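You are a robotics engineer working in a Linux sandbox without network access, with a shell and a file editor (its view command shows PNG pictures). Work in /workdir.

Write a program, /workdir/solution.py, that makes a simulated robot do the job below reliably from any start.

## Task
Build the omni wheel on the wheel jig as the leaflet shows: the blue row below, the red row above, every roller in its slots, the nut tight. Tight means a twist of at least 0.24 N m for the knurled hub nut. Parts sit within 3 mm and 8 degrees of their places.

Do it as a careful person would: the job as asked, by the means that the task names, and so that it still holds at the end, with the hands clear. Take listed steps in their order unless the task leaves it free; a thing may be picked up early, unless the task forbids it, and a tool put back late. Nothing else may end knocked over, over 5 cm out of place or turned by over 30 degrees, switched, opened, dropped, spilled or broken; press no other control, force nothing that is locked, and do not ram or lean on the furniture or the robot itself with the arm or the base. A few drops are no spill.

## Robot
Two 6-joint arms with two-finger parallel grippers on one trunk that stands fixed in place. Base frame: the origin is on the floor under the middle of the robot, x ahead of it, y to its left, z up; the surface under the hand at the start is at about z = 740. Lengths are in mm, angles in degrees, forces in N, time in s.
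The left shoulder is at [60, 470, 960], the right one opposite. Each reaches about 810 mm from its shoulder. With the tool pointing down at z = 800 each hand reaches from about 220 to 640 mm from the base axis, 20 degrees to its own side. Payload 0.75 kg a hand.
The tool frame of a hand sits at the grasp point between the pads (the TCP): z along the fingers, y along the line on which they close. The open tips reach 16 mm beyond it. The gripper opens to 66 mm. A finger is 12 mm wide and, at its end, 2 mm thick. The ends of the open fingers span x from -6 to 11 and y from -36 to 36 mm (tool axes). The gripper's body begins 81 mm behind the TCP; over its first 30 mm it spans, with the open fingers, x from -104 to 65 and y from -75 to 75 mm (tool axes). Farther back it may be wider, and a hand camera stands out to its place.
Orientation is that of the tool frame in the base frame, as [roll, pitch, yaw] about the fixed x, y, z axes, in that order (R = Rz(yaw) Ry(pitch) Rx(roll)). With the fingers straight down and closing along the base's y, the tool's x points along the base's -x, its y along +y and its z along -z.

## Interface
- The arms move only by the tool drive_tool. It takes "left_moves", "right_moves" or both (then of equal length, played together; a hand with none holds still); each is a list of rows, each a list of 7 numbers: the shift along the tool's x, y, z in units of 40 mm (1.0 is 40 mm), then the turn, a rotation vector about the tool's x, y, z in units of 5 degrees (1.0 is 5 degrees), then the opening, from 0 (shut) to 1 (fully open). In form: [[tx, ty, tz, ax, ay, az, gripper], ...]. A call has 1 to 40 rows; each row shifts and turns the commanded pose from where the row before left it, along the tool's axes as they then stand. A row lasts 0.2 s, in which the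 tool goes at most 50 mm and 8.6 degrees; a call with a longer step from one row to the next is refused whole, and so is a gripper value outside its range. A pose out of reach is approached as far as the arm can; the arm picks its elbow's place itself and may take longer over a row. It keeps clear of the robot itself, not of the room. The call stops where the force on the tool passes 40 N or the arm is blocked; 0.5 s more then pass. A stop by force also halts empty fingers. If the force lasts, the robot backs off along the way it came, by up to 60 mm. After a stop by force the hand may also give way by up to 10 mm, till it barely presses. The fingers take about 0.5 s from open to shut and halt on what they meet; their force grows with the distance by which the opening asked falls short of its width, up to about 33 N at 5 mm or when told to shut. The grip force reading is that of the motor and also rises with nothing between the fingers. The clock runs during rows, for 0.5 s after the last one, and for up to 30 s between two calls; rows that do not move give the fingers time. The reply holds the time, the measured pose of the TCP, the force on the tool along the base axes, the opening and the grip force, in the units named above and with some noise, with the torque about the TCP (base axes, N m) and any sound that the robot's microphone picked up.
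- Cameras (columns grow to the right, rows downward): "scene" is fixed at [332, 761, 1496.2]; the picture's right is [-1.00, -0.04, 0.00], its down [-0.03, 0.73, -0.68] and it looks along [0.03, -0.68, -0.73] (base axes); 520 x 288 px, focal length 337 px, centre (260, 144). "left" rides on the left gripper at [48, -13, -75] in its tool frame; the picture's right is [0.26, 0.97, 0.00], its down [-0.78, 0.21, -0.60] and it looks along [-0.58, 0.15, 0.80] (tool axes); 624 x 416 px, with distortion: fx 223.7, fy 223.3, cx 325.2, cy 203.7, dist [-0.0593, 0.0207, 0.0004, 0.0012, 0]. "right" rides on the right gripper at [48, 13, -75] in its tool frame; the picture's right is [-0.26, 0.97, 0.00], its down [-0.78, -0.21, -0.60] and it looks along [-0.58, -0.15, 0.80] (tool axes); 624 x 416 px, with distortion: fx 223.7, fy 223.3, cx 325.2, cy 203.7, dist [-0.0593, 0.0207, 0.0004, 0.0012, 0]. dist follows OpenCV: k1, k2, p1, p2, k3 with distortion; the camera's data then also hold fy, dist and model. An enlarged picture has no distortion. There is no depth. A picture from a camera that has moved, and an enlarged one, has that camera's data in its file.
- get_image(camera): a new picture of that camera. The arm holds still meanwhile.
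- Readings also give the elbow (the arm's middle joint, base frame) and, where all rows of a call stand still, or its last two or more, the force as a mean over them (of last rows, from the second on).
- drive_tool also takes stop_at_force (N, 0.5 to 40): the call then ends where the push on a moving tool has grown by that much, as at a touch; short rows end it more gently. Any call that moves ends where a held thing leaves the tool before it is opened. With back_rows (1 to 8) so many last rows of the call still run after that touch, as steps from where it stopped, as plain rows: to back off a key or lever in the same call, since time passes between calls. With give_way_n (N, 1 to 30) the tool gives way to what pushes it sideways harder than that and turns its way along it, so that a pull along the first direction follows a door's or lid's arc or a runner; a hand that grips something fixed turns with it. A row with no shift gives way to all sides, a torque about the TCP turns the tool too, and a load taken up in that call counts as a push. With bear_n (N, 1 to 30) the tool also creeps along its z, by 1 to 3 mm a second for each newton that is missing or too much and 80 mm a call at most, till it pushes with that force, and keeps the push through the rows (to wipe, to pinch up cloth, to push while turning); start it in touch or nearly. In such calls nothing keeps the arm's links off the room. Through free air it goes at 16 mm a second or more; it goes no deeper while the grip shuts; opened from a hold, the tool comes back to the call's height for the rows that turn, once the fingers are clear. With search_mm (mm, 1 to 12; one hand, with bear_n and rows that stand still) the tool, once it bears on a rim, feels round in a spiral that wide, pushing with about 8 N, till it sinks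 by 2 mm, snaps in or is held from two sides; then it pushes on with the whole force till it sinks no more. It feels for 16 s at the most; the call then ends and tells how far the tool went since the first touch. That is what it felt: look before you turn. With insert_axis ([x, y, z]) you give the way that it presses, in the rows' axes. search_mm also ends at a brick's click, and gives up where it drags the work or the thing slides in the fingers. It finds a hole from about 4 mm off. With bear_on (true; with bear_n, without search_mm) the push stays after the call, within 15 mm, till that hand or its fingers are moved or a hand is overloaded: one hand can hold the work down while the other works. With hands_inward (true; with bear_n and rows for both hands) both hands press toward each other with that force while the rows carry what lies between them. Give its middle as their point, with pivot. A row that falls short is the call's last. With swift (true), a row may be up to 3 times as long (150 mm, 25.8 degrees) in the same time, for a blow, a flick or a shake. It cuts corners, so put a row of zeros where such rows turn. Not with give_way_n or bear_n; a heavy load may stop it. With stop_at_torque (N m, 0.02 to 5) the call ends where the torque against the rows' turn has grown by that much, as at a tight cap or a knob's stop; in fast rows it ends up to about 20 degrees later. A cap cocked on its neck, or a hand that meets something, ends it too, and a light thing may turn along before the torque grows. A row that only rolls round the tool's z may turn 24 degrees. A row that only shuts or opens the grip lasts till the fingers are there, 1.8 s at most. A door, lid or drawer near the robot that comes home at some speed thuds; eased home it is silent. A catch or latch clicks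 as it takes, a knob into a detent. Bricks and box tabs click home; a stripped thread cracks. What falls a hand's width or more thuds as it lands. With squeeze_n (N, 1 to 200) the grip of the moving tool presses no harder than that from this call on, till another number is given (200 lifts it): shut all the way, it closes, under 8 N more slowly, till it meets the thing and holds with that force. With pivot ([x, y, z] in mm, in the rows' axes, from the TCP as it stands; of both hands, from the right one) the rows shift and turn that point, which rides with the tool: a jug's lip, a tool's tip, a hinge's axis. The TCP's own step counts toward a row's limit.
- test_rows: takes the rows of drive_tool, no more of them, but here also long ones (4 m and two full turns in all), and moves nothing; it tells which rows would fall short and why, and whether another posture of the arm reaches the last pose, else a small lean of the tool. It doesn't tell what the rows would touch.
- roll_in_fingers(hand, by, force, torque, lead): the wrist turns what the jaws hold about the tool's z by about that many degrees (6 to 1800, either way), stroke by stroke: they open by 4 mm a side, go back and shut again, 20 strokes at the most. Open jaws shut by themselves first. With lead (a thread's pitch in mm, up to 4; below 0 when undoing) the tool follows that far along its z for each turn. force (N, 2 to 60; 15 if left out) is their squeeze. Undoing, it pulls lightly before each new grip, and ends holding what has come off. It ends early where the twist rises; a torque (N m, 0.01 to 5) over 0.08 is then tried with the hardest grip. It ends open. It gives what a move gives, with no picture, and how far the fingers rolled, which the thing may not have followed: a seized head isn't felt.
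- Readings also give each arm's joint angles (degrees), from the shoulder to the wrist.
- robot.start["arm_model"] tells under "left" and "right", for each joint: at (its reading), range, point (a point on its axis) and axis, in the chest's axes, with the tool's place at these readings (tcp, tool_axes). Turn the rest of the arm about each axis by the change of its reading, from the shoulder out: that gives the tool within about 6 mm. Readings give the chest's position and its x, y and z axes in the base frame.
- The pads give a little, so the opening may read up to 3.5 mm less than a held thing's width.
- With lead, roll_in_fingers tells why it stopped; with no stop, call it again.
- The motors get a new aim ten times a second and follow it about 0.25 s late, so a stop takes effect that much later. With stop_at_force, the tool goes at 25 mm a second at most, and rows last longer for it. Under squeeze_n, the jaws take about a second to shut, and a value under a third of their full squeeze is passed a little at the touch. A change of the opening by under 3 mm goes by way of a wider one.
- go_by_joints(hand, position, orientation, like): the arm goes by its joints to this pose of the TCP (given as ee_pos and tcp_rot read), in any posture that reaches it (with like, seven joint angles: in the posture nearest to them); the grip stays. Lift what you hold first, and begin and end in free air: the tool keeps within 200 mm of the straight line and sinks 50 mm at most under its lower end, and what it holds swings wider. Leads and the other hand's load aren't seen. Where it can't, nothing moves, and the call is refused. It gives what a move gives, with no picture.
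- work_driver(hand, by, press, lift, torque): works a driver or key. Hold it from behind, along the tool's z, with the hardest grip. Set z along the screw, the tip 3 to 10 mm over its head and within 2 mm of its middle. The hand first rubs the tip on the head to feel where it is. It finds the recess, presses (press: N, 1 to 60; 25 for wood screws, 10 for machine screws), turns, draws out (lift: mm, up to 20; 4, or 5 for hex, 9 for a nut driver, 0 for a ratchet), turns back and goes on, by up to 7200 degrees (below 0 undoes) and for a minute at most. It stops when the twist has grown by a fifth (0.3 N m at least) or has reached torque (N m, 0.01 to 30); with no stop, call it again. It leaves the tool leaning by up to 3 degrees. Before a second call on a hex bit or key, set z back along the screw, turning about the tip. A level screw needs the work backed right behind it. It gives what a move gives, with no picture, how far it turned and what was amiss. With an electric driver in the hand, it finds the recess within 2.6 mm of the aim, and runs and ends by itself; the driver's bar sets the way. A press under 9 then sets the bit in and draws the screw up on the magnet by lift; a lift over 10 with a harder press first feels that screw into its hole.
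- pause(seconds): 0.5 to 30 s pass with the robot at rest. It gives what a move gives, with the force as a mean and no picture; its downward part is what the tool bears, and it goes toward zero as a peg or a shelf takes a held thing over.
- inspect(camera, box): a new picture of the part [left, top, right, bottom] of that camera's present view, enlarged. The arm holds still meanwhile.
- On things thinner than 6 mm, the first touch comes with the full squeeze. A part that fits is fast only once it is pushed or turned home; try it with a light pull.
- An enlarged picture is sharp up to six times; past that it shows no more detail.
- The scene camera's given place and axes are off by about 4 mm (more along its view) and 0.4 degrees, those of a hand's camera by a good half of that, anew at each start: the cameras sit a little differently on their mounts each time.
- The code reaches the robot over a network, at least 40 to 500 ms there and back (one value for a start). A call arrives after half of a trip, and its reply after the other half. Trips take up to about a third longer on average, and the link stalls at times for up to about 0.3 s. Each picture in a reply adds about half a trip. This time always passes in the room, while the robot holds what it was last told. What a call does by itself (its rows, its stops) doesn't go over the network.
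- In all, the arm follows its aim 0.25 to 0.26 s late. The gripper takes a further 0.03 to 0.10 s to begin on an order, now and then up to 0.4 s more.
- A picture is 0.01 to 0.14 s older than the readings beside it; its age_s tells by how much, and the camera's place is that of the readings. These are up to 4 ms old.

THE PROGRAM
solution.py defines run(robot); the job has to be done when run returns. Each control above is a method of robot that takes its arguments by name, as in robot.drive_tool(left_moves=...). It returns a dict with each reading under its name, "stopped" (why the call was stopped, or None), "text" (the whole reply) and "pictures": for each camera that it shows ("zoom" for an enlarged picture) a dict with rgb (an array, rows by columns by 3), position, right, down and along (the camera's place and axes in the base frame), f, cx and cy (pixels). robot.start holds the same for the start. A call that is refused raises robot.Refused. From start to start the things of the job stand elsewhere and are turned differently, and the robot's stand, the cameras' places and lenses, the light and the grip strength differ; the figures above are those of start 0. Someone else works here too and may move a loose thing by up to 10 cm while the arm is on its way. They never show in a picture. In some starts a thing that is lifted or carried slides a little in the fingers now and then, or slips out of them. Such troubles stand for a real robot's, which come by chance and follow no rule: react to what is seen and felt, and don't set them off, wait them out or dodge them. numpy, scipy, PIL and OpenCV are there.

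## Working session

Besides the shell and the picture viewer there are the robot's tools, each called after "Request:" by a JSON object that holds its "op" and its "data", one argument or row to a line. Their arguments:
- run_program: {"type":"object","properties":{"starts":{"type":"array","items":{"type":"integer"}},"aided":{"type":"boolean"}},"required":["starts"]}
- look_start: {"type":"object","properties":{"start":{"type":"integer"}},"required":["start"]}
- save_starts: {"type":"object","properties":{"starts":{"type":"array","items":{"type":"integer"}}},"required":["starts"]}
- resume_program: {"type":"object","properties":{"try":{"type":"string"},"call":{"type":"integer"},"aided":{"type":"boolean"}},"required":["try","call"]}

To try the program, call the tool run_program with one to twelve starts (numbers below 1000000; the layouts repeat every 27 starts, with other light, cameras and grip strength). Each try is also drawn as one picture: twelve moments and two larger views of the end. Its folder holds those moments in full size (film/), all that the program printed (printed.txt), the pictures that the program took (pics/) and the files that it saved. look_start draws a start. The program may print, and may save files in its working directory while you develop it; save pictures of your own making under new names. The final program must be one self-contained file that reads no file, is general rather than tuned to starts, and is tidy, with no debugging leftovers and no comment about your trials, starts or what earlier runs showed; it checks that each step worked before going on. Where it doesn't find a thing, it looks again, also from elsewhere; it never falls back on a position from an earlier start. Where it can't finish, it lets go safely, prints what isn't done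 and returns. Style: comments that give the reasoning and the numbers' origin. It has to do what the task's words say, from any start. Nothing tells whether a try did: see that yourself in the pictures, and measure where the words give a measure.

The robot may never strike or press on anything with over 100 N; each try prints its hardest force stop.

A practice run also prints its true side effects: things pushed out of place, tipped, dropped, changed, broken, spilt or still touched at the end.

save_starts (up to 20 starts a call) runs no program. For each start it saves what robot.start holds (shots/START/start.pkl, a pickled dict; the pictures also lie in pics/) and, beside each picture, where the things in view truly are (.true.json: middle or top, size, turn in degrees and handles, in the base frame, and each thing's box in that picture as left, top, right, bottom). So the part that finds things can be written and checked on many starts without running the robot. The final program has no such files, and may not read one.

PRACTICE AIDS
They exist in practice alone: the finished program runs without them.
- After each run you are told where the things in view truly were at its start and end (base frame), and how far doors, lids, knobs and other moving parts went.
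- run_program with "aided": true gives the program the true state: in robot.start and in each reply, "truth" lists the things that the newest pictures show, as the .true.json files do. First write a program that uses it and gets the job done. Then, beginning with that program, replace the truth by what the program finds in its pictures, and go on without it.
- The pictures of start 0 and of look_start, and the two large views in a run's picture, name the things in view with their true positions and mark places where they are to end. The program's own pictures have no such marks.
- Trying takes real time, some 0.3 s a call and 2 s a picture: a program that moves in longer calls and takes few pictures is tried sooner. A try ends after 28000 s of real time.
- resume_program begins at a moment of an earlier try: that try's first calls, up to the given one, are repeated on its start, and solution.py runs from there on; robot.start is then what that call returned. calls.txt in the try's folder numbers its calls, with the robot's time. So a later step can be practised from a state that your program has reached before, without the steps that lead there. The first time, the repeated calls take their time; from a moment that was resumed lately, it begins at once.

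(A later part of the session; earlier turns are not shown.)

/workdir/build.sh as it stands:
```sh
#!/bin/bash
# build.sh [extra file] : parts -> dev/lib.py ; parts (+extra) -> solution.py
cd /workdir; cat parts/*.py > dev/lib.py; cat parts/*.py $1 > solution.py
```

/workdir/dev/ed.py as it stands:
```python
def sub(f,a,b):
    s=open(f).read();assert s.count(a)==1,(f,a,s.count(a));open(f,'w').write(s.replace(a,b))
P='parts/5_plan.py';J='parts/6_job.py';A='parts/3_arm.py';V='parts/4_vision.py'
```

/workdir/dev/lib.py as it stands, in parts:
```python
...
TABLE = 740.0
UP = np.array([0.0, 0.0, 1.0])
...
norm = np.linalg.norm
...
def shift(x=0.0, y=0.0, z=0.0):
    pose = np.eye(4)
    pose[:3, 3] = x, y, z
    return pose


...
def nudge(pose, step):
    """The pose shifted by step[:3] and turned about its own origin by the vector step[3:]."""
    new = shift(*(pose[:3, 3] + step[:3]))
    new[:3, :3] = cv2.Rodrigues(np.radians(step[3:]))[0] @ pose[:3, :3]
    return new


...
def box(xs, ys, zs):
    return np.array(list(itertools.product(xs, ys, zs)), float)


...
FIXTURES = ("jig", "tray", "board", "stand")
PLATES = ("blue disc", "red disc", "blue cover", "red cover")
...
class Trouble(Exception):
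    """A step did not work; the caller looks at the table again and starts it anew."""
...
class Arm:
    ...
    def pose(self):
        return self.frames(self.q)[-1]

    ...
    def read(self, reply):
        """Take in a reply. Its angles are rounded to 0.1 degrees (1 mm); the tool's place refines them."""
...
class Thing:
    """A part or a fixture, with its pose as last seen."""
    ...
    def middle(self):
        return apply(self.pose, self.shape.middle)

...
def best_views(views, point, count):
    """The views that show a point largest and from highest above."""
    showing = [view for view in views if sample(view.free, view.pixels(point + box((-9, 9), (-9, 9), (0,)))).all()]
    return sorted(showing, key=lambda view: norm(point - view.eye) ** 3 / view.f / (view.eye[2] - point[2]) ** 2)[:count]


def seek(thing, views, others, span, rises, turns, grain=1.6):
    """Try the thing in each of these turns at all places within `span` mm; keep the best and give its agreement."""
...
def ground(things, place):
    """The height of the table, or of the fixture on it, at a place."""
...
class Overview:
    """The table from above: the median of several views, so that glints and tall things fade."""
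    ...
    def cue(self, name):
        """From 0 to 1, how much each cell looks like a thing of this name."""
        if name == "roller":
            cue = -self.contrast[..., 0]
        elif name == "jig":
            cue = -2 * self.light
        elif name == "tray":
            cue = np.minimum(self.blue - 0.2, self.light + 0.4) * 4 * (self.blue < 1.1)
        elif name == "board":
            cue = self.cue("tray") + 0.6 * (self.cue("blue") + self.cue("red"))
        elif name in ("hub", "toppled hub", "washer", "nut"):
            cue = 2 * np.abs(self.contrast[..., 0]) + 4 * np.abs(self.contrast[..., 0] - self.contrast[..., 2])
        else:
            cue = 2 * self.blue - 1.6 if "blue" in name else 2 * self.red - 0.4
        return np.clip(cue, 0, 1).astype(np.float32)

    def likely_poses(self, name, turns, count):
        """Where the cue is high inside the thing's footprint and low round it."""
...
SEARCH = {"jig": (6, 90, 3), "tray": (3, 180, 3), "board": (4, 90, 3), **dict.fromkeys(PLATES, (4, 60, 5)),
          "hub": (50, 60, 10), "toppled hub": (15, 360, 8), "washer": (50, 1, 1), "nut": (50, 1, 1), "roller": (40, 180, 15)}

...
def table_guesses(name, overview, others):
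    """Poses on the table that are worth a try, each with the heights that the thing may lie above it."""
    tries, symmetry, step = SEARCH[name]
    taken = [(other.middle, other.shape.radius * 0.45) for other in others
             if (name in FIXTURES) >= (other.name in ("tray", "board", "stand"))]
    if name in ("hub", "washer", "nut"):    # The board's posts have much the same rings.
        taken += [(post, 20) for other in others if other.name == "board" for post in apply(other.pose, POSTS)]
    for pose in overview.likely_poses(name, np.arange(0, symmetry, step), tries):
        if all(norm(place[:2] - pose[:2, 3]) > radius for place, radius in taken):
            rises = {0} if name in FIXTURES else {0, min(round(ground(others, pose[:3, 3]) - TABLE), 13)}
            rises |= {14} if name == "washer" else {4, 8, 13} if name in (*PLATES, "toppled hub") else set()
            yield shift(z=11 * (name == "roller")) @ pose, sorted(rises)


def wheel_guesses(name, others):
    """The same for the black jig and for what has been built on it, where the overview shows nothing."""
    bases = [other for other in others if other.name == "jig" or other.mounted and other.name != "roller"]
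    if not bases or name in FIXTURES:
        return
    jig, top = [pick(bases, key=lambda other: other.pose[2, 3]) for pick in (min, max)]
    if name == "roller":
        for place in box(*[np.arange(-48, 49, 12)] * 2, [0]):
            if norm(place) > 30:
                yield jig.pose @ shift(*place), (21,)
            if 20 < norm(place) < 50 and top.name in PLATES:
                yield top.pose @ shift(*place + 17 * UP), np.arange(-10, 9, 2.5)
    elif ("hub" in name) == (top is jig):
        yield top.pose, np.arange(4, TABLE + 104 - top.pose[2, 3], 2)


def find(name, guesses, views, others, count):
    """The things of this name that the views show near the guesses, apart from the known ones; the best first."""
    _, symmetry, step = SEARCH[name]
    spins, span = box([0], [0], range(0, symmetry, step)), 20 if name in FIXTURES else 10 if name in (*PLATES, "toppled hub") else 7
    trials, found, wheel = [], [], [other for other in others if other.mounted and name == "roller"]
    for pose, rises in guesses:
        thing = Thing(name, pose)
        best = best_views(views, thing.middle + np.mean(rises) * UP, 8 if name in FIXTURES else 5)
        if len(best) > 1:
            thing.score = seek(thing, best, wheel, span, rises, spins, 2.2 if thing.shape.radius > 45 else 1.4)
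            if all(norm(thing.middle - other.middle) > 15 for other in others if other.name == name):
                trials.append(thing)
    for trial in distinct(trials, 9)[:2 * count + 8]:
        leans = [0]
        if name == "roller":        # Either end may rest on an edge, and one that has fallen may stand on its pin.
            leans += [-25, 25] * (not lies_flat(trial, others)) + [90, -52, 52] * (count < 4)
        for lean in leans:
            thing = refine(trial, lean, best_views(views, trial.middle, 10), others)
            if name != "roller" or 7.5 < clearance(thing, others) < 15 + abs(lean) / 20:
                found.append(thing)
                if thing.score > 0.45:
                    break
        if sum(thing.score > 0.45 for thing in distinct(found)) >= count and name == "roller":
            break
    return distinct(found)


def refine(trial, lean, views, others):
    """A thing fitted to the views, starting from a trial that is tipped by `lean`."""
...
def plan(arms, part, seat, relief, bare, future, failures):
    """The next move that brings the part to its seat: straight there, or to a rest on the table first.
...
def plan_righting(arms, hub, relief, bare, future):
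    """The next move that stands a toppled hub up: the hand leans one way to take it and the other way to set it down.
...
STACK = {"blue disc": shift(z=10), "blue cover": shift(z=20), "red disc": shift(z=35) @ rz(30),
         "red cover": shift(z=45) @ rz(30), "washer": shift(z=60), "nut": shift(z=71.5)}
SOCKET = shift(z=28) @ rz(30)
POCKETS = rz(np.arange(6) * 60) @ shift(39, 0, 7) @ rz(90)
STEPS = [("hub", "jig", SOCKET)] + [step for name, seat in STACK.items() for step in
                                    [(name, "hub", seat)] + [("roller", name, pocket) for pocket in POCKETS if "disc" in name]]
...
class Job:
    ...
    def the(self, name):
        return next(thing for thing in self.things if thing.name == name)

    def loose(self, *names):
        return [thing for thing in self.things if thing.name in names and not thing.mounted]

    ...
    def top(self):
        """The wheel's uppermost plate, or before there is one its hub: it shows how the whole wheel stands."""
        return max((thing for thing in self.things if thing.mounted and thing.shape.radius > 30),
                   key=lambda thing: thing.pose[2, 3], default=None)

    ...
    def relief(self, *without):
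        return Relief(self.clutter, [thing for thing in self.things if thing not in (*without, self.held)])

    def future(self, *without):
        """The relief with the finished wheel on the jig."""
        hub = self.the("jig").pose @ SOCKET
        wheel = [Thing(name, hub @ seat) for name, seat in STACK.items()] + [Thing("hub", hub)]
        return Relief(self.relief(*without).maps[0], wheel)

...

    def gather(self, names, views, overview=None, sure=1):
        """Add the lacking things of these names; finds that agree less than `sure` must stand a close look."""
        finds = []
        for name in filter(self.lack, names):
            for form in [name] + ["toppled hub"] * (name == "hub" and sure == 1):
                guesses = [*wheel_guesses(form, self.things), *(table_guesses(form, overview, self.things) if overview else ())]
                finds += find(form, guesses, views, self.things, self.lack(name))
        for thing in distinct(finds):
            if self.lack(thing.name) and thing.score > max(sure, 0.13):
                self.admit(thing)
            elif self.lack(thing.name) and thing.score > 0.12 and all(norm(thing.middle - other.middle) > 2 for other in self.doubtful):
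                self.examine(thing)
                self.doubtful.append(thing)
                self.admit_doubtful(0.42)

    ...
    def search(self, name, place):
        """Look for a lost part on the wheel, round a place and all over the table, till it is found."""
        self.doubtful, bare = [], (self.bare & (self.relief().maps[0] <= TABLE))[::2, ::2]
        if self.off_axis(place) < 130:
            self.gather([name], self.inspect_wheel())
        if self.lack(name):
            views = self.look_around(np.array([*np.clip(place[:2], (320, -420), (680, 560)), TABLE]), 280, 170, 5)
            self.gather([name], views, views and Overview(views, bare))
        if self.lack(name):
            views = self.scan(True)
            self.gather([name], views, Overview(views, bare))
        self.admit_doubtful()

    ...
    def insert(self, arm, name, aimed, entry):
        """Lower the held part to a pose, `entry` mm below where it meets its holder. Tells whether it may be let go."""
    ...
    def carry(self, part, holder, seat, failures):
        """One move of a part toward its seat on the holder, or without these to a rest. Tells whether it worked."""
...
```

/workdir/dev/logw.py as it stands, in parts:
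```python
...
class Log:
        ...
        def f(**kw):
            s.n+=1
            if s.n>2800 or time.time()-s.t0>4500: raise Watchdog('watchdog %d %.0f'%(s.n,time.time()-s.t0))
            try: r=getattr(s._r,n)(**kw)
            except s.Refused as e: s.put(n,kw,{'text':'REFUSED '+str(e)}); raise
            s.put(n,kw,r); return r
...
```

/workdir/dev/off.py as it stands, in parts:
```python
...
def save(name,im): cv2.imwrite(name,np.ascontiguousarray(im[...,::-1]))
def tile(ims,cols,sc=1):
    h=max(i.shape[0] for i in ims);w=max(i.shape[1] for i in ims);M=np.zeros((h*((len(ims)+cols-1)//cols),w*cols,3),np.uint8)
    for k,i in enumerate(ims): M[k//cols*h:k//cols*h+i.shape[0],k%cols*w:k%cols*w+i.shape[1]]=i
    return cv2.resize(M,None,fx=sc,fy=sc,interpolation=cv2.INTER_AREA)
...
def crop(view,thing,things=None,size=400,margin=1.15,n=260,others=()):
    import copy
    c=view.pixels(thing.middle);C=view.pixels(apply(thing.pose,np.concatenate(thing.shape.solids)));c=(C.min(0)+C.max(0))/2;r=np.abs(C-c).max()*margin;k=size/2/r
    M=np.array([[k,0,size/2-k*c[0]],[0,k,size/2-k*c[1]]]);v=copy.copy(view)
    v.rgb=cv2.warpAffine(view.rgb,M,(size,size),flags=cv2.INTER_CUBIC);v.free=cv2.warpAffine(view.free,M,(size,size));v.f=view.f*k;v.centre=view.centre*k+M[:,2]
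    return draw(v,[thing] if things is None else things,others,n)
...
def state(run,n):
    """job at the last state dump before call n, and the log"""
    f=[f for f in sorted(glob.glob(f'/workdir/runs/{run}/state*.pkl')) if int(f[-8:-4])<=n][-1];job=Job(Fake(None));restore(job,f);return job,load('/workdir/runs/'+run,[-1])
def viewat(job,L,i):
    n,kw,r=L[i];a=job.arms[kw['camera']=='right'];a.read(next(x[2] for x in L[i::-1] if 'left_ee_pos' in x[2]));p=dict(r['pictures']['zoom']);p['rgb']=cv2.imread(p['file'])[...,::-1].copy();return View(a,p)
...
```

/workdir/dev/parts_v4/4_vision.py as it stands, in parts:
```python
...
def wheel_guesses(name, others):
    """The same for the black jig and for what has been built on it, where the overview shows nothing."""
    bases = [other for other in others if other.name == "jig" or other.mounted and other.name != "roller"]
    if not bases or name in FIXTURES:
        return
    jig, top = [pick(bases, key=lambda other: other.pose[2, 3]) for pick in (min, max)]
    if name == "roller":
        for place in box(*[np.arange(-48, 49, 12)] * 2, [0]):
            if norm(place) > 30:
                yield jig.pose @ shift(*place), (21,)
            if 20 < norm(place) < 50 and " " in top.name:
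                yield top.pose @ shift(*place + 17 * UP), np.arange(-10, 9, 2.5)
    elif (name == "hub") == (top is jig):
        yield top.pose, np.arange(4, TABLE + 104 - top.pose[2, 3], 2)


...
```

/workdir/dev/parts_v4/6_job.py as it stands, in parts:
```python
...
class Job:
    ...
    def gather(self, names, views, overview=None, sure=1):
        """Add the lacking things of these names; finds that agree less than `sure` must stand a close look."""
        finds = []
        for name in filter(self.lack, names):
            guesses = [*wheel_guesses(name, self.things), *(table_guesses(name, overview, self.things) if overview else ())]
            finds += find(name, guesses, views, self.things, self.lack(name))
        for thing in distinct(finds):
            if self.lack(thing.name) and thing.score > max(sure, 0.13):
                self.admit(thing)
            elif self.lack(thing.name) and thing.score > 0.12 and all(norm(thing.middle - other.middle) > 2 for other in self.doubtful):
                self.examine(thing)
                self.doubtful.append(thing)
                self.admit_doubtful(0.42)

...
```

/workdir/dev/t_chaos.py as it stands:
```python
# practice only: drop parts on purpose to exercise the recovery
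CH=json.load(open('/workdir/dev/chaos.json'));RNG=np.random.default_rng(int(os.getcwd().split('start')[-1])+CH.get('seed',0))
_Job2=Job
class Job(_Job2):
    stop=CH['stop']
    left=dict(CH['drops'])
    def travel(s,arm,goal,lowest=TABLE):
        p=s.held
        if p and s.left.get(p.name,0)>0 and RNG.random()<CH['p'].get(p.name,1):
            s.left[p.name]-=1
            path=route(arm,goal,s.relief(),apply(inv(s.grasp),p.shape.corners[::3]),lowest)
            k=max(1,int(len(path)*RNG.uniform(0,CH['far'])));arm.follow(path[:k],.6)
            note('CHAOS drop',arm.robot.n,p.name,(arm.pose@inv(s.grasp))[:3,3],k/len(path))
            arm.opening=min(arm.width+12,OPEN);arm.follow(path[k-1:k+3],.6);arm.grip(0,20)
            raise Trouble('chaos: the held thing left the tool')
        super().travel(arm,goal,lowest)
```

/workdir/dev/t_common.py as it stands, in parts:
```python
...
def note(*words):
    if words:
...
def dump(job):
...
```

```bash
cd /workdir; for s in 0 1 2 3 4 5 8 9; do echo "== $s"; awk '/CHAOS/{p=1} p' runs/028_start$s/notes.txt | grep "CHAOS\|== plan\|found\|examined" | head -14 | cut -c1-110; done
```

```text
== 0
CHAOS drop 172 hub [378.8 229.9 783.3] 0.26
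examined 204 hub [479.5 499.3 758.8] 0.03 3
examined 213 hub [479.6 479.8 776.2] 0.04 3
examined 222 hub [713.0 5.6 755.1] 0.18 3
examined 234 hub [721.8 -9.7 766.8] 0.09 3
examined 247 hub [551.8 64.5 748.5] 0.10 3
examined 256 hub [561.3 469.9 752.3] 0.03 3
examined 265 hub [501.9 57.0 758.9] 0.02 3
examined 380 hub [570.7 -364.6 757.4] 0.07 3
examined 391 hub [670.8 541.1 764.8] 0.03 3
examined 400 hub [482.2 503.6 755.2] 0.08 3
examined 411 hub [704.9 -157.3 777.9] 0.07 3
examined 423 hub [660.4 593.6 754.2] 0.01 3
examined 434 hub [466.1 -367.4 776.5] 0.12 3
== 1
CHAOS drop 235 hub [505.5 131.8 815.4] 0.93
examined 282 hub [633.4 110.2 754.4] 0.56 3
found hub [633.4 110.2 754.4] 0.56
== plan 282 hub [633.4 110.2 754.4] left 38.86 25.40 False [27.0 28.0]
CHAOS drop 300 hub [350.1 -20.1 792.0] 0.91
examined 335 hub [364.2 -50.9 753.6] 0.55 3
found hub [364.2 -50.9 753.6] 0.55
== plan 335 hub [364.2 -50.9 753.6] right 14.68 25.40 False [36.2 63.2]
CHAOS drop 354 hub [316.3 -55.0 787.0] 0.41
examined 385 hub [360.4 -48.0 753.6] 0.52 3
found hub [360.4 -48.0 753.6] 0.52
== plan 385 hub [360.4 -48.0 753.6] right 30.52 25.40 False [1.7 0.3]
== plan 415 hub [355.0 -190.0 753.8] right 10.52 25.40 False [42.0 56.2]
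== plan 449 hub [355.0 -55.0 776.0] left 1.06 22 True [18.0 17.9]
== 2
CHAOS drop 230 hub [411.5 159.2 786.0] 0.26
examined 277 hub [680.6 44.8 761.9] 0.10 3
examined 287 hub [721.2 325.2 775.9] -0.00 3
examined 297 hub [479.5 33.0 751.2] 0.03 3
examined 306 hub [321.4 79.7 774.0] 0.06 3
examined 316 hub [701.7 291.6 757.6] 0.06 3
examined 325 hub [586.8 474.3 755.0] -0.07 3
examined 434 hub [485.6 599.9 751.5] 0.08 3
examined 443 hub [422.0 599.4 754.0] 0.10 3
examined 454 hub [565.6 -274.5 756.5] 0.14 3
examined 463 hub [454.1 -274.8 776.4] 0.09 3
examined 474 hub [362.3 612.4 750.9] 0.06 3
examined 484 hub [412.9 89.8 753.2] 0.01 3
examined 494 hub [512.1 413.8 769.2] 0.00 3
== 3
CHAOS drop 255 hub [394.0 -105.4 760.8] 0.23
examined 304 hub [324.6 -87.3 753.9] 0.48 3
found hub [324.6 -87.3 753.9] 0.48
== plan 304 hub [324.6 -87.3 753.9] right 42.66 25.40 False [16.2 14.0]
CHAOS drop 321 hub [355.9 -150.1 800.6] 0.57
examined 352 hub [334.1 -115.0 754.0] 0.48 3
found hub [334.1 -115.0 754.0] 0.48
== plan 352 hub [334.1 -115.0 754.0] right 31.23 25.40 False [19.3 21.0]
CHAOS drop 371 hub [357.7 -154.0 786.0] 0.40
examined 401 hub [332.6 -130.2 753.4] 0.47 3
found hub [332.6 -130.2 753.4] 0.47
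== plan 401 hub [332.6 -130.2 753.4] right 29.93 25.40 False [1.7 0.3]
== plan 435 hub [330.0 -155.0 753.8] right 9.93 25.40 False [35.0 63.2]
== plan 474 hub [330.0 -160.0 776.0] left 4.84 22 True [33.0 32.9]
== 4
CHAOS drop 405 hub [403.8 41.6 794.2] 0.50
examined 438 hub [500.5 -60.6 795.5] 0.08 3
examined 466 hub [702.3 -87.4 754.8] 0.01 3
examined 479 hub [722.2 119.1 754.9] -0.05 3
examined 490 hub [541.2 -157.3 757.1] -0.01 3
examined 500 hub [728.0 -47.0 761.8] 0.03 3
examined 510 hub [507.2 -52.8 819.8] 0.00 3
examined 520 hub [502.6 -153.9 754.1] 0.03 3
examined 529 hub [347.5 -53.3 777.9] 0.08 3
examined 640 hub [679.5 623.4 765.8] -0.00 3
examined 651 hub [574.2 -480.4 751.9] -0.00 3
examined 660 hub [524.4 -91.9 747.4] 0.02 3
examined 671 hub [418.7 401.6 752.4] 0.07 3
examined 681 hub [662.1 559.9 769.2] -0.02 3
== 5
CHAOS drop 222 hub [473.0 10.4 795.7] 0.80
examined 254 hub [500.4 -57.2 793.4] 0.08 3
examined 282 hub [667.4 -189.2 765.8] 0.06 3
examined 292 hub [489.4 -158.7 758.5] 0.07 3
examined 304 hub [691.3 8.3 775.6] -0.01 3
examined 315 hub [518.4 -90.6 748.1] 0.04 3
examined 326 hub [716.0 119.2 766.3] 0.01 3
examined 335 hub [567.4 187.5 767.0] -0.00 3
examined 346 hub [689.3 69.5 776.7] -0.02 3
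examined 357 hub [686.3 -153.7 775.9] 0.06 3
examined 370 hub [695.4 141.8 755.2] 0.00 3
examined 481 hub [566.1 -463.2 754.7] 0.10 3
examined 490 hub [458.4 -470.9 752.1] 0.08 3
examined 501 hub [478.1 414.7 752.1] 0.12 3
== 8
CHAOS drop 212 hub [568.6 92.9 803.7] 0.97
examined 244 hub [559.8 93.0 806.8] 0.21 3
examined 271 hub [481.9 -10.7 752.7] -0.00 3
examined 280 hub [418.5 -70.2 753.5] 0.03 3
examined 291 hub [636.1 391.1 767.2] -0.03 3
examined 302 hub [464.5 -10.7 779.4] 0.04 3
examined 312 hub [713.7 -68.3 761.3] 0.00 3
examined 325 hub [562.6 92.0 804.0] 0.15 3
examined 336 hub [444.1 -79.8 755.4] 0.03 3
examined 348 hub [540.0 1.2 761.7] 0.01 3
examined 459 hub [565.8 92.5 806.5] 0.22 3
examined 468 hub [484.6 549.1 753.1] 0.10 3
examined 477 hub [547.8 547.4 753.8] 0.07 3
examined 488 hub [598.6 -188.1 751.9] 0.10 3
== 9
CHAOS drop 198 hub [353.4 79.3 779.6] 0.24
examined 230 hub [495.7 58.6 799.8] 0.06 3
examined 257 hub [427.5 -61.2 748.3] 0.06 3
examined 266 hub [341.1 -157.3 752.2] 0.01 3
examined 276 hub [394.1 -9.7 787.9] 0.07 3
examined 286 hub [428.1 -64.3 778.8] 0.05 3
examined 297 hub [560.4 198.6 756.7] -0.03 3
examined 408 hub [569.7 -363.3 762.5] 0.04 3
examined 419 hub [480.5 506.3 754.0] 0.08 3
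examined 429 hub [452.6 606.4 758.7] 0.00 3
examined 439 hub [539.9 619.3 753.8] 0.04 3
examined 450 hub [673.0 -157.8 777.7] 0.09 3
examined 459 hub [467.1 -366.0 777.2] 0.14 3
examined 471 hub [354.0 479.5 773.8] 0.13 3
```

```bash
cd /workdir; cat > dev/hubcase.py <<'EOF'
import sys;sys.path.insert(0,'/workdir/dev')
from off import *
CASES={0:(172,(301,206,754)),2:(230,(458,128,761)),4:(405,(371,91,754)),5:(222,(487,66,757)),8:(212,(560,95,808)),9:(198,None)}
def groups(L,a):
    G=[];cur=[]
    for i in range(a,len(L)):
        if L[i][0]=='inspect': cur.append(i)
    return cur
def case(s):
    n,p=CASES[s];job,L=state(f'028_start{s}',n);job.things.remove(job.the('hub'));Z=groups(L,n)
    return job,L,Z,p
if __name__=='__main__':
    ims=[]
    for s in CASES:
        job,L,Z,p=case(s)
        if p is None:
            l=[x for x in open(f'/workdir/runs/028_start{s}/notes.txt') if x.startswith('found hub')][1];p=[float(x) for x in l.split('[')[1].split(']')[0].split()];print(p)
        V=[viewat(job,L,i) for i in Z[:14]];B=best_views(V,np.array(p,float),2);t=Thing('hub',shift(*p)@shift(z=-36))
        ims+=[crop(v,t,[],300,2.0) for v in B]
    save('/tmp/m1.png',tile(ims,4))
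EOF
rm -f /tmp/m1.png; OMP_NUM_THREADS=1 python3 dev/hubcase.py
```

```text
[421.7, 93.2, 754.3]
```

View /tmp/m1.png

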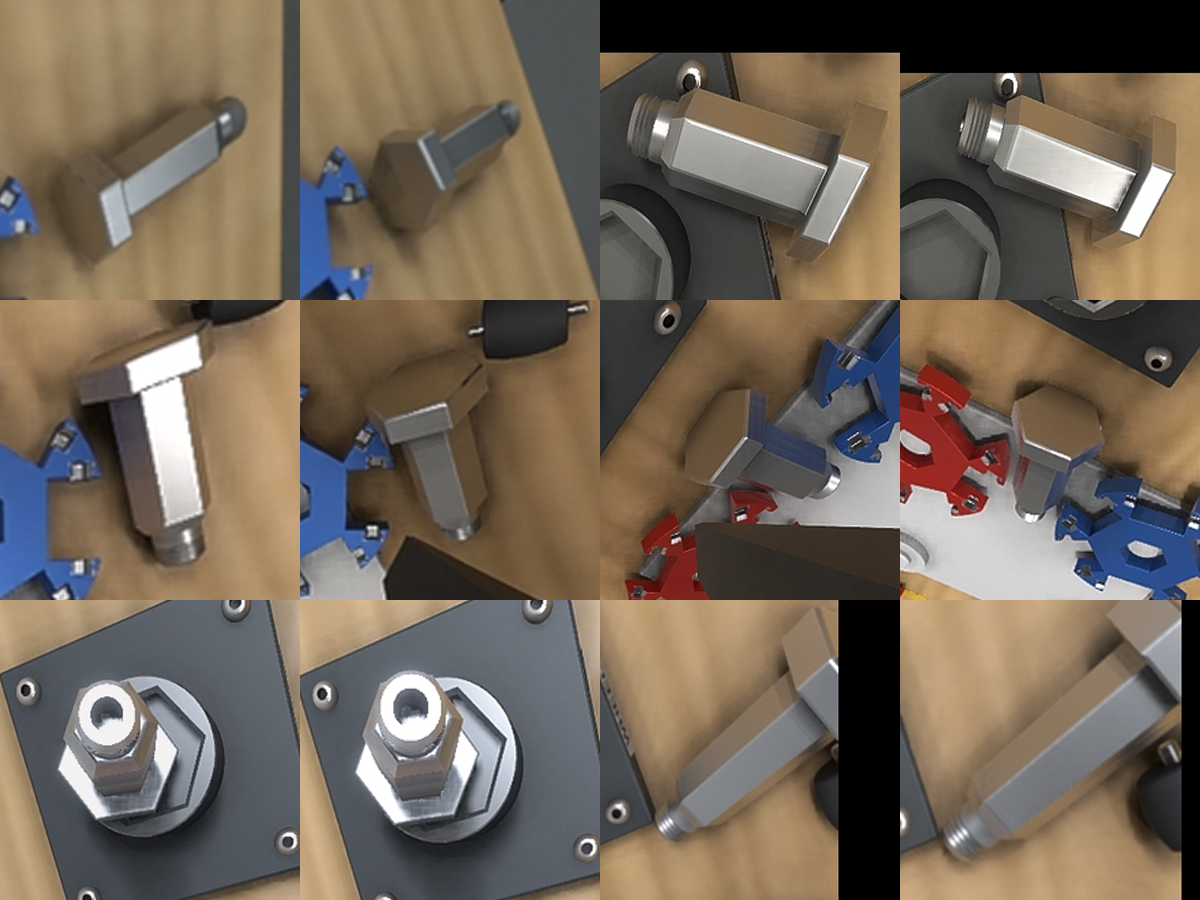

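```bash
cd /workdir; cat > /tmp/t.py <<'EOF'
import sys;sys.path.insert(0,'/workdir/dev')
from hubcase import *
CASES[9]=(198,(421.7,93.2,754.3))
for s in (0,2,4,5,9):
    job,L,Z,p=case(s);p=np.array(p,float)
    V=[viewat(job,L,i) for i in Z[:16]];fs=[round(v.f) for v in V]
    k=next(i for i in range(12) if max(fs[i:i+5])<400);V=V[k:k+5]
    bare=(job.bare&(job.relief().maps[0]<=TABLE))[::2,::2];ov=Overview(V,bare)
    P=ov.likely_poses('toppled hub',np.arange(0,360,8),80);d=[norm(x[:2,3]-p[:2]) for x in P]
    print(s,fs[k:k+5],len(P),'rank',np.argmin(d),'dist %.0f'%min(d))
    for grain,st in ((2.2,8),(3,10)):
        t=time.time();th=Thing('toppled hub',shift(*p[:2],TABLE));sc=seek(th,best_views(V,p,5),(),20,(0,5),box([0],[0],range(0,360,st)),grain);t1=time.time()-t
        others=[]
        for dx,dy in ((60,0),(-60,30),(0,60),(0,-60),(70,70),(100,-60)):
            o=Thing('toppled hub',shift(p[0]+dx,p[1]+dy,TABLE));others.append(seek(o,best_views(V,o.middle,5),(),20,(0,5),box([0],[0],range(0,360,st)),grain))
        r=refine(th,0,V,job.things)
        print('  ',grain,'%.2f'%sc,th.pose[:3,3],'%.1fs'%t1,np.array(others),'refined',r.middle,'%.2f'%r.score)
EOF
OMP_NUM_THREADS=1 python3 /tmp/t.py
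```

```text
0 [271, 269, 274, 268, 270] 80 rank 41 dist 7
   2.2 0.45 [301.   208.22 740.  ] 0.2s [0.1  0.12 0.1  0.1  0.13 0.11] refined [300.23 208.4  752.66] 0.49
   3 0.41 [301.   209.33 740.  ] 0.1s [0.14 0.13 0.11 0.12 0.16 0.14] refined [300.28 208.45 752.75] 0.49
2 [386, 388, 391, 396, 394] 80 rank 62 dist 9
   2.2 0.37 [455.78 128.   745.  ] 0.5s [0.17 0.17 0.12 0.2  0.19 0.15] refined [457.85 126.27 760.26] 0.52
   3 0.35 [454.67 128.   745.  ] 0.2s [0.17 0.18 0.13 0.19 0.19 0.15] refined [457.81 126.3  760.29] 0.51
4 [394, 379, 388, 389, 378] 80 rank 42 dist 7
   2.2 0.49 [371.    93.22 740.  ] 0.1s [0.25 0.   0.2  0.   0.23 0.17] refined [371.15  93.2  753.79] 0.55
   3 0.41 [374.33  91.   740.  ] 0.0s [0.34 0.   0.15 0.   0.3  0.16] refined [374.41  92.15 754.32] 0.30
5 [364, 351, 367, 364, 357] 80 rank 78 dist 22
   2.2 0.29 [482.56  68.22 745.  ] 0.2s [0.25 0.26 0.15 0.2  0.2  0.16] refined [483.37  71.58 757.84] 0.52
   3 0.24 [483.67  62.67 745.  ] 0.1s [0.28 0.31 0.24 0.19 0.23 0.15] refined [483.42  70.74 757.97] 0.55
9 [383, 370, 379, 381, 367] 80 rank 54 dist 10
   2.2 0.32 [421.7  93.2 740. ] 0.4s [0.18 0.   0.16 0.23 0.   0.19] refined [421.59  93.28 753.34] 0.42
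   3 0.33 [421.7  93.2 740. ] 0.2s [0.18 0.   0.14 0.23 0.   0.19] refined [421.59  93.27 753.26] 0.42
```

```bash
cd /workdir; cat > /tmp/e.py <<'EOF'
exec(open('/workdir/dev/ed.py').read())
sub(V,'''("hub", "toppled hub", "washer", "nut")''','''("hub", "washer", "nut")''')
sub(V,'"toppled hub": (15, 360, 8)','"toppled hub": (0, 360, 8)')
sub(V,'{4, 8, 13} if name in (*PLATES, "toppled hub") else','{4, 8, 13} if name in PLATES else')
sub(V,'elif ("hub" in name) == (top is jig):','elif (name == "hub") == (top is jig):')
sub(V,'''    """Poses on the table that are worth a try, each with the heights that the thing may lie above it."""
    tries, symmetry, step = SEARCH[name]
''','''    """Poses on the table that are worth a try, each with how far the thing may lie beside it and how high above it."""
    tries, symmetry, step = SEARCH[name]
    span = 20 if name in FIXTURES else 10 if name in PLATES else 7
''')
sub(V,'@ pose, sorted(rises)','@ pose, span, sorted(rises)')
sub(V,'shift(*place), (21,)','shift(*place), 7, (21,)')
sub(V,'17 * UP), np.arange(-10','17 * UP), 7, np.arange(-10')
sub(V,'''        yield top.pose, np.arange(4, TABLE + 104 - top.pose[2, 3], 2)
''','''        yield top.pose, 10 if name in PLATES else 20, np.arange(4, TABLE + 104 - top.pose[2, 3], 2)


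def nearby_guesses(name, place, others):
    """Every spot within 140 mm of a place, for a part that has fallen there and that its colour does not give away."""
    for spot in box(*[np.arange(-120, 121, 40)] * 2, [0]) + [*place[:2], TABLE]:
        rises = {round((ground(others, corner) - TABLE) / 5) * 5 for corner in spot + box((-20, 0, 20), (-20, 0, 20), [0])}
        yield shift(*spot + 11 * (name == "roller") * UP), 20, sorted(rises | {5})
''')
sub(V,'''    spins, span = box([0], [0], range(0, symmetry, step)), 20 if name in FIXTURES else 10 if name in (*PLATES, "toppled hub") else 7
''','''    spins = box([0], [0], range(0, symmetry, step))
''')
sub(V,'for pose, rises in guesses:','for pose, span, rises in guesses:')
sub(V,'2.2 if thing.shape.radius > 45 else 1.4','2.2 if name in (*FIXTURES, *PLATES, "toppled hub") else 1.4')
sub(J,'''            for form in [name] + ["toppled hub"] * (name == "hub" and sure == 1):
                guesses = [*wheel_guesses(form, self.things), *(table_guesses(form, overview, self.things) if overview else ())]
                finds += find(form, guesses, views, self.things, self.lack(name))
''','''            guesses = [*wheel_guesses(name, self.things), *(table_guesses(name, overview, self.things) if overview else ())]
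            finds += find(name, guesses, views, self.things, self.lack(name))
            if place is not None and all(thing.score < 0.35 for thing in finds):
                form = "toppled hub" if name == "hub" else name
                finds += find(form, nearby_guesses(form, place, self.things), views, self.things, 1)
''')
sub(J,'def gather(self, names, views, overview=None, sure=1):','def gather(self, names, views, overview=None, sure=1, place=None):')
sub(J,'views and Overview(views, bare))','views and Overview(views, bare), place=place)')
EOF
python3 /tmp/e.py
cat >> dev/t_chaos.py <<'EOF'
    def search(s,name,place):
        dump(s);note('SEARCH',s.arms[0].robot.n,name,place);super().search(name,place)
        note('SEARCHED',s.arms[0].robot.n,name,'LOST' if s.lack(name) else 'ok')
    def scan(s,scatter):
        if scatter and CH.get('trial'): raise Trouble('chaos: no scan')
        return super().scan(scatter)
    def lack(s,name): return super().lack(name)-s.gone.count(name)
    gone=[]
    def mount(s,name,holder,seat):
        if not CH.get('trial') or len(STEPS)-len(s.steps)<CH['after']: return super().mount(name,holder,seat)
        for name in CH['trial']:
            if not s.loose(name): continue
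            part=s.loose(name)[RNG.integers(len(s.loose(name)))]
            try:
                for k in range(3):
                    s.left[name]=int(k<2)
                    holder,seat=(s.top(),POCKETS[RNG.integers(6)]) if name=='roller' else (s.the('hub'),STACK[name])
                    note('TRIAL',k,name,part.middle,np.degrees(np.arccos(min(1,part.pose[2,2]))))
                    n=len(s.things);ok=s.carry(part,*((holder,seat) if k<2 else (None,None)),0)
                    if part in s.things and not ok: note('STUCK',name,part.middle);break
                    if k==2: note('FINAL',name,ok)
                    part=s.things[-1]
            except Trouble as e:
                note('GAVE UP',s.arms[0].robot.n,name,e)
                if s.lack(name): s.gone.append(name)
            s.left[name]=0
        raise Trouble('test over')
print=lambda *a:None
EOF
echo '{"stop":99,"drops":{},"p":{},"far":1.0,"after":2,"trial":["red cover","blue cover","red disc","roller","roller","nut","roller","washer"]}' > dev/chaos.json
./build.sh "dev/t_common.py dev/t_job.py dev/t_chaos.py"
cat > /tmp/t.py <<'EOF'
import sys;sys.path.insert(0,'/workdir/dev')
from hubcase import *
CASES[9]=(198,(421.7,93.2,754.3))
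DROP={0:(378.8,229.9),2:(411,159),4:(404,42),5:(473,10),9:(353,79),8:(568,93)}
for s in (0,2,4,5,9,8):
    job,L,Z,p=case(s);p=np.array(p,float)
    V=[viewat(job,L,i) for i in Z[:16]];fs=[round(v.f) for v in V];t=time.time()
    if s==8: F=find('hub',wheel_guesses('hub',job.things),V[:5],job.things,1)
    else:
        k=next(i for i in range(12) if max(fs[i:i+5])<400);V=V[k:k+5]
        F=find('toppled hub',nearby_guesses('toppled hub',DROP[s],job.things),V,job.things,1)
    print(s,p,[(f.middle.round(),round(f.score,2)) for f in F[:3]],'%.0fs'%(time.time()-t),end=' ')
    hub=F[0];job.things.append(hub)
    for a in job.arms: a.width=66
    m=plan_righting(job.arms,hub,job.relief(hub),job.bare,job.future(hub)) if s!=8 else plan(job.arms,hub,job.the('jig').pose@SOCKET,job.relief(hub),job.bare,job.future(hub),0)
    print('cost %.0f'%m.cost)
EOF
OMP_NUM_THREADS=1 python3 /tmp/t.py
```

```text
0 [301. 206. 754.] [(array([300., 208., 753.]), np.float64(0.41)), (array([495., 208., 757.]), np.float64(0.15)), (array([405., 351., 766.]), np.float64(0.13))] 22s cost 30
2 [458. 128. 761.] [(array([458., 126., 760.]), np.float64(0.51)), (array([411., 239., 765.]), np.float64(0.23)), (array([442.,  42., 763.]), np.float64(0.16))] 12s cost 41
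4 [371.  91. 754.] [(array([496.,  58., 755.]), np.float64(0.19)), (array([431.,  39., 756.]), np.float64(0.16)), (array([543., -60., 761.]), np.float64(0.15))] 8s cost 44
5 [487.  66. 757.] [(array([483.,  72., 758.]), np.float64(0.54)), (array([415.,  57., 750.]), np.float64(0.19)), (array([521.,  -9., 749.]), np.float64(0.18))] 15s cost 44
9 [421.7  93.2 754.3] [(array([421.,  93., 753.]), np.float64(0.41)), (array([442.,  41., 763.]), np.float64(0.15)), (array([444., -53., 762.]), np.float64(0.15))] 5s cost 20
8 [560.  95. 808.] [(array([560.,  93., 807.]), np.float64(0.18))] 5s cost 2
```

```bash
cd /workdir; cat > /tmp/t.py <<'EOF'
import sys;sys.path.insert(0,'/workdir/dev')
from hubcase import *
job,L,Z,p=case(4);p=np.array(p,float)
V=[viewat(job,L,i) for i in Z[:16]];fs=[round(v.f) for v in V];k=next(i for i in range(12) if max(fs[i:i+5])<400);V=V[k:k+5]
print(len(best_views(V,np.array([364,82,762.]),5)),len(best_views(V,p,5)))
ims=[cv2.resize(v.rgb*(v.free[...,None]*.5+.5),(360,240)).astype(np.uint8) for v in V]
job,L,Z,p=case(8);V=[viewat(job,L,i) for i in Z[:5]]
F=find('hub',wheel_guesses('hub',job.things),V,job.things,1);h=F[0];print(h.pose)
best=[]
for tilt in box(*[range(-20,21,5)]*2,[0]):
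    t=Thing('hub',shift(560,95,808)@nudge(np.eye(4),np.r_[0,0,0,tilt])@shift(z=-36));best.append((seek(t,V,(),2,(-2,0,2),box([0],[0],range(0,60,10)),1.4),t))
t=max(best,key=lambda b:b[0])[1];t=refine(t,0,V,job.things);print(t.pose,t.score)
ims+=[crop(v,t,None,240) for v in V[:3]]
save('/tmp/m1.png',tile(ims,4))
EOF
rm -f /tmp/m1.png; OMP_NUM_THREADS=1 python3 /tmp/t.py
```

```text
1 1
[[ -0.83   0.56  -0.02 560.48]
 [ -0.56  -0.83   0.01  92.08]
 [ -0.01   0.02   1.   770.56]
 [  0.     0.     0.     1.  ]]
[[  1.     0.05  -0.02 560.95]
 [ -0.05   1.    -0.06  97.4 ]
 [  0.02   0.06   1.   770.51]
 [  0.     0.     0.     1.  ]] 0.26405042910861487
```

View /tmp/m1.png

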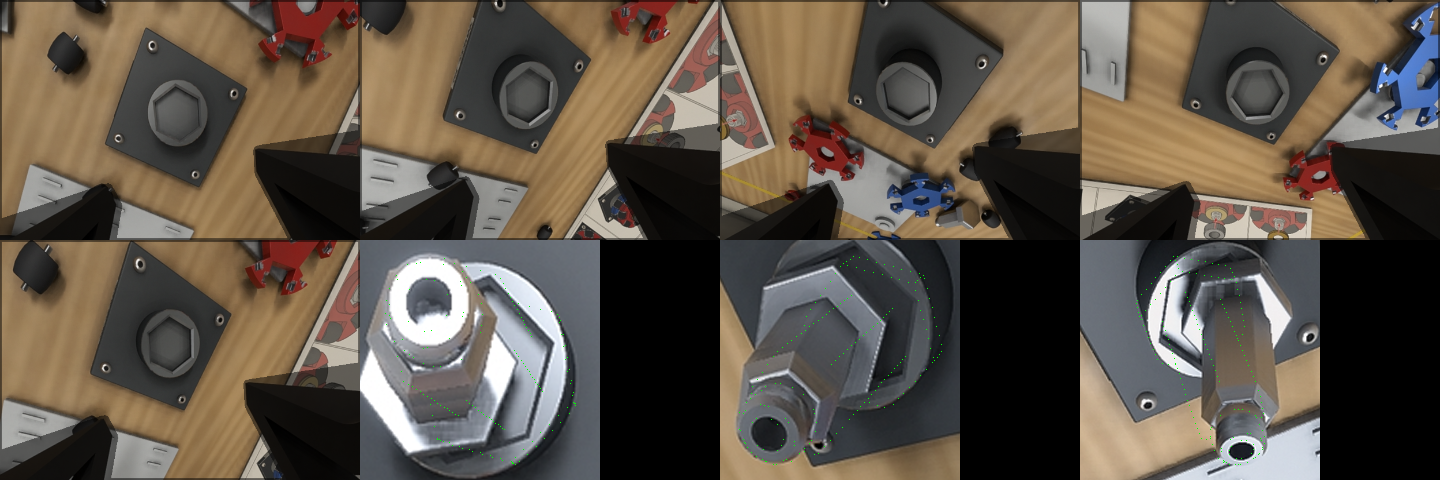

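```bash
cd /workdir; cat > /tmp/t.py <<'EOF'
import sys;sys.path.insert(0,'/workdir/dev')
from hubcase import *
job,L,Z,p=case(8);V=[viewat(job,L,i) for i in Z[:5]]
F=find('hub',wheel_guesses('hub',job.things),V,job.things,1);h=F[0]
t0=time.time();best=[]
for tilt in box(*[range(-24,25,8)]*2,[0]):
    t=Thing('hub',shift(*h.middle)@nudge(np.eye(4),np.r_[0,0,0,tilt])@shift(z=-36));best.append((seek(t,V,(),10,(-6,-3,0,3,6),box([0],[0],range(0,60,10)),2),t))
best.sort(key=lambda b:-b[0]);print([round(b[0],2) for b in best[:5]],time.time()-t0)
t=best[0][1];t=refine(t,0,V,job.things);print(t.pose,t.middle,t.score)
EOF
OMP_NUM_THREADS=1 python3 /tmp/t.py
```

```text
[np.float64(0.37), np.float64(0.35), np.float64(0.33), np.float64(0.3), np.float64(0.29)] 3.1377224922180176
[[  0.9   -0.35  -0.25 577.06]
 [  0.37   0.93   0.02  91.73]
 [  0.23  -0.11   0.97 772.8 ]
 [  0.     0.     0.     1.  ]] [568.07  92.43 807.66] 0.5628460103623321
```

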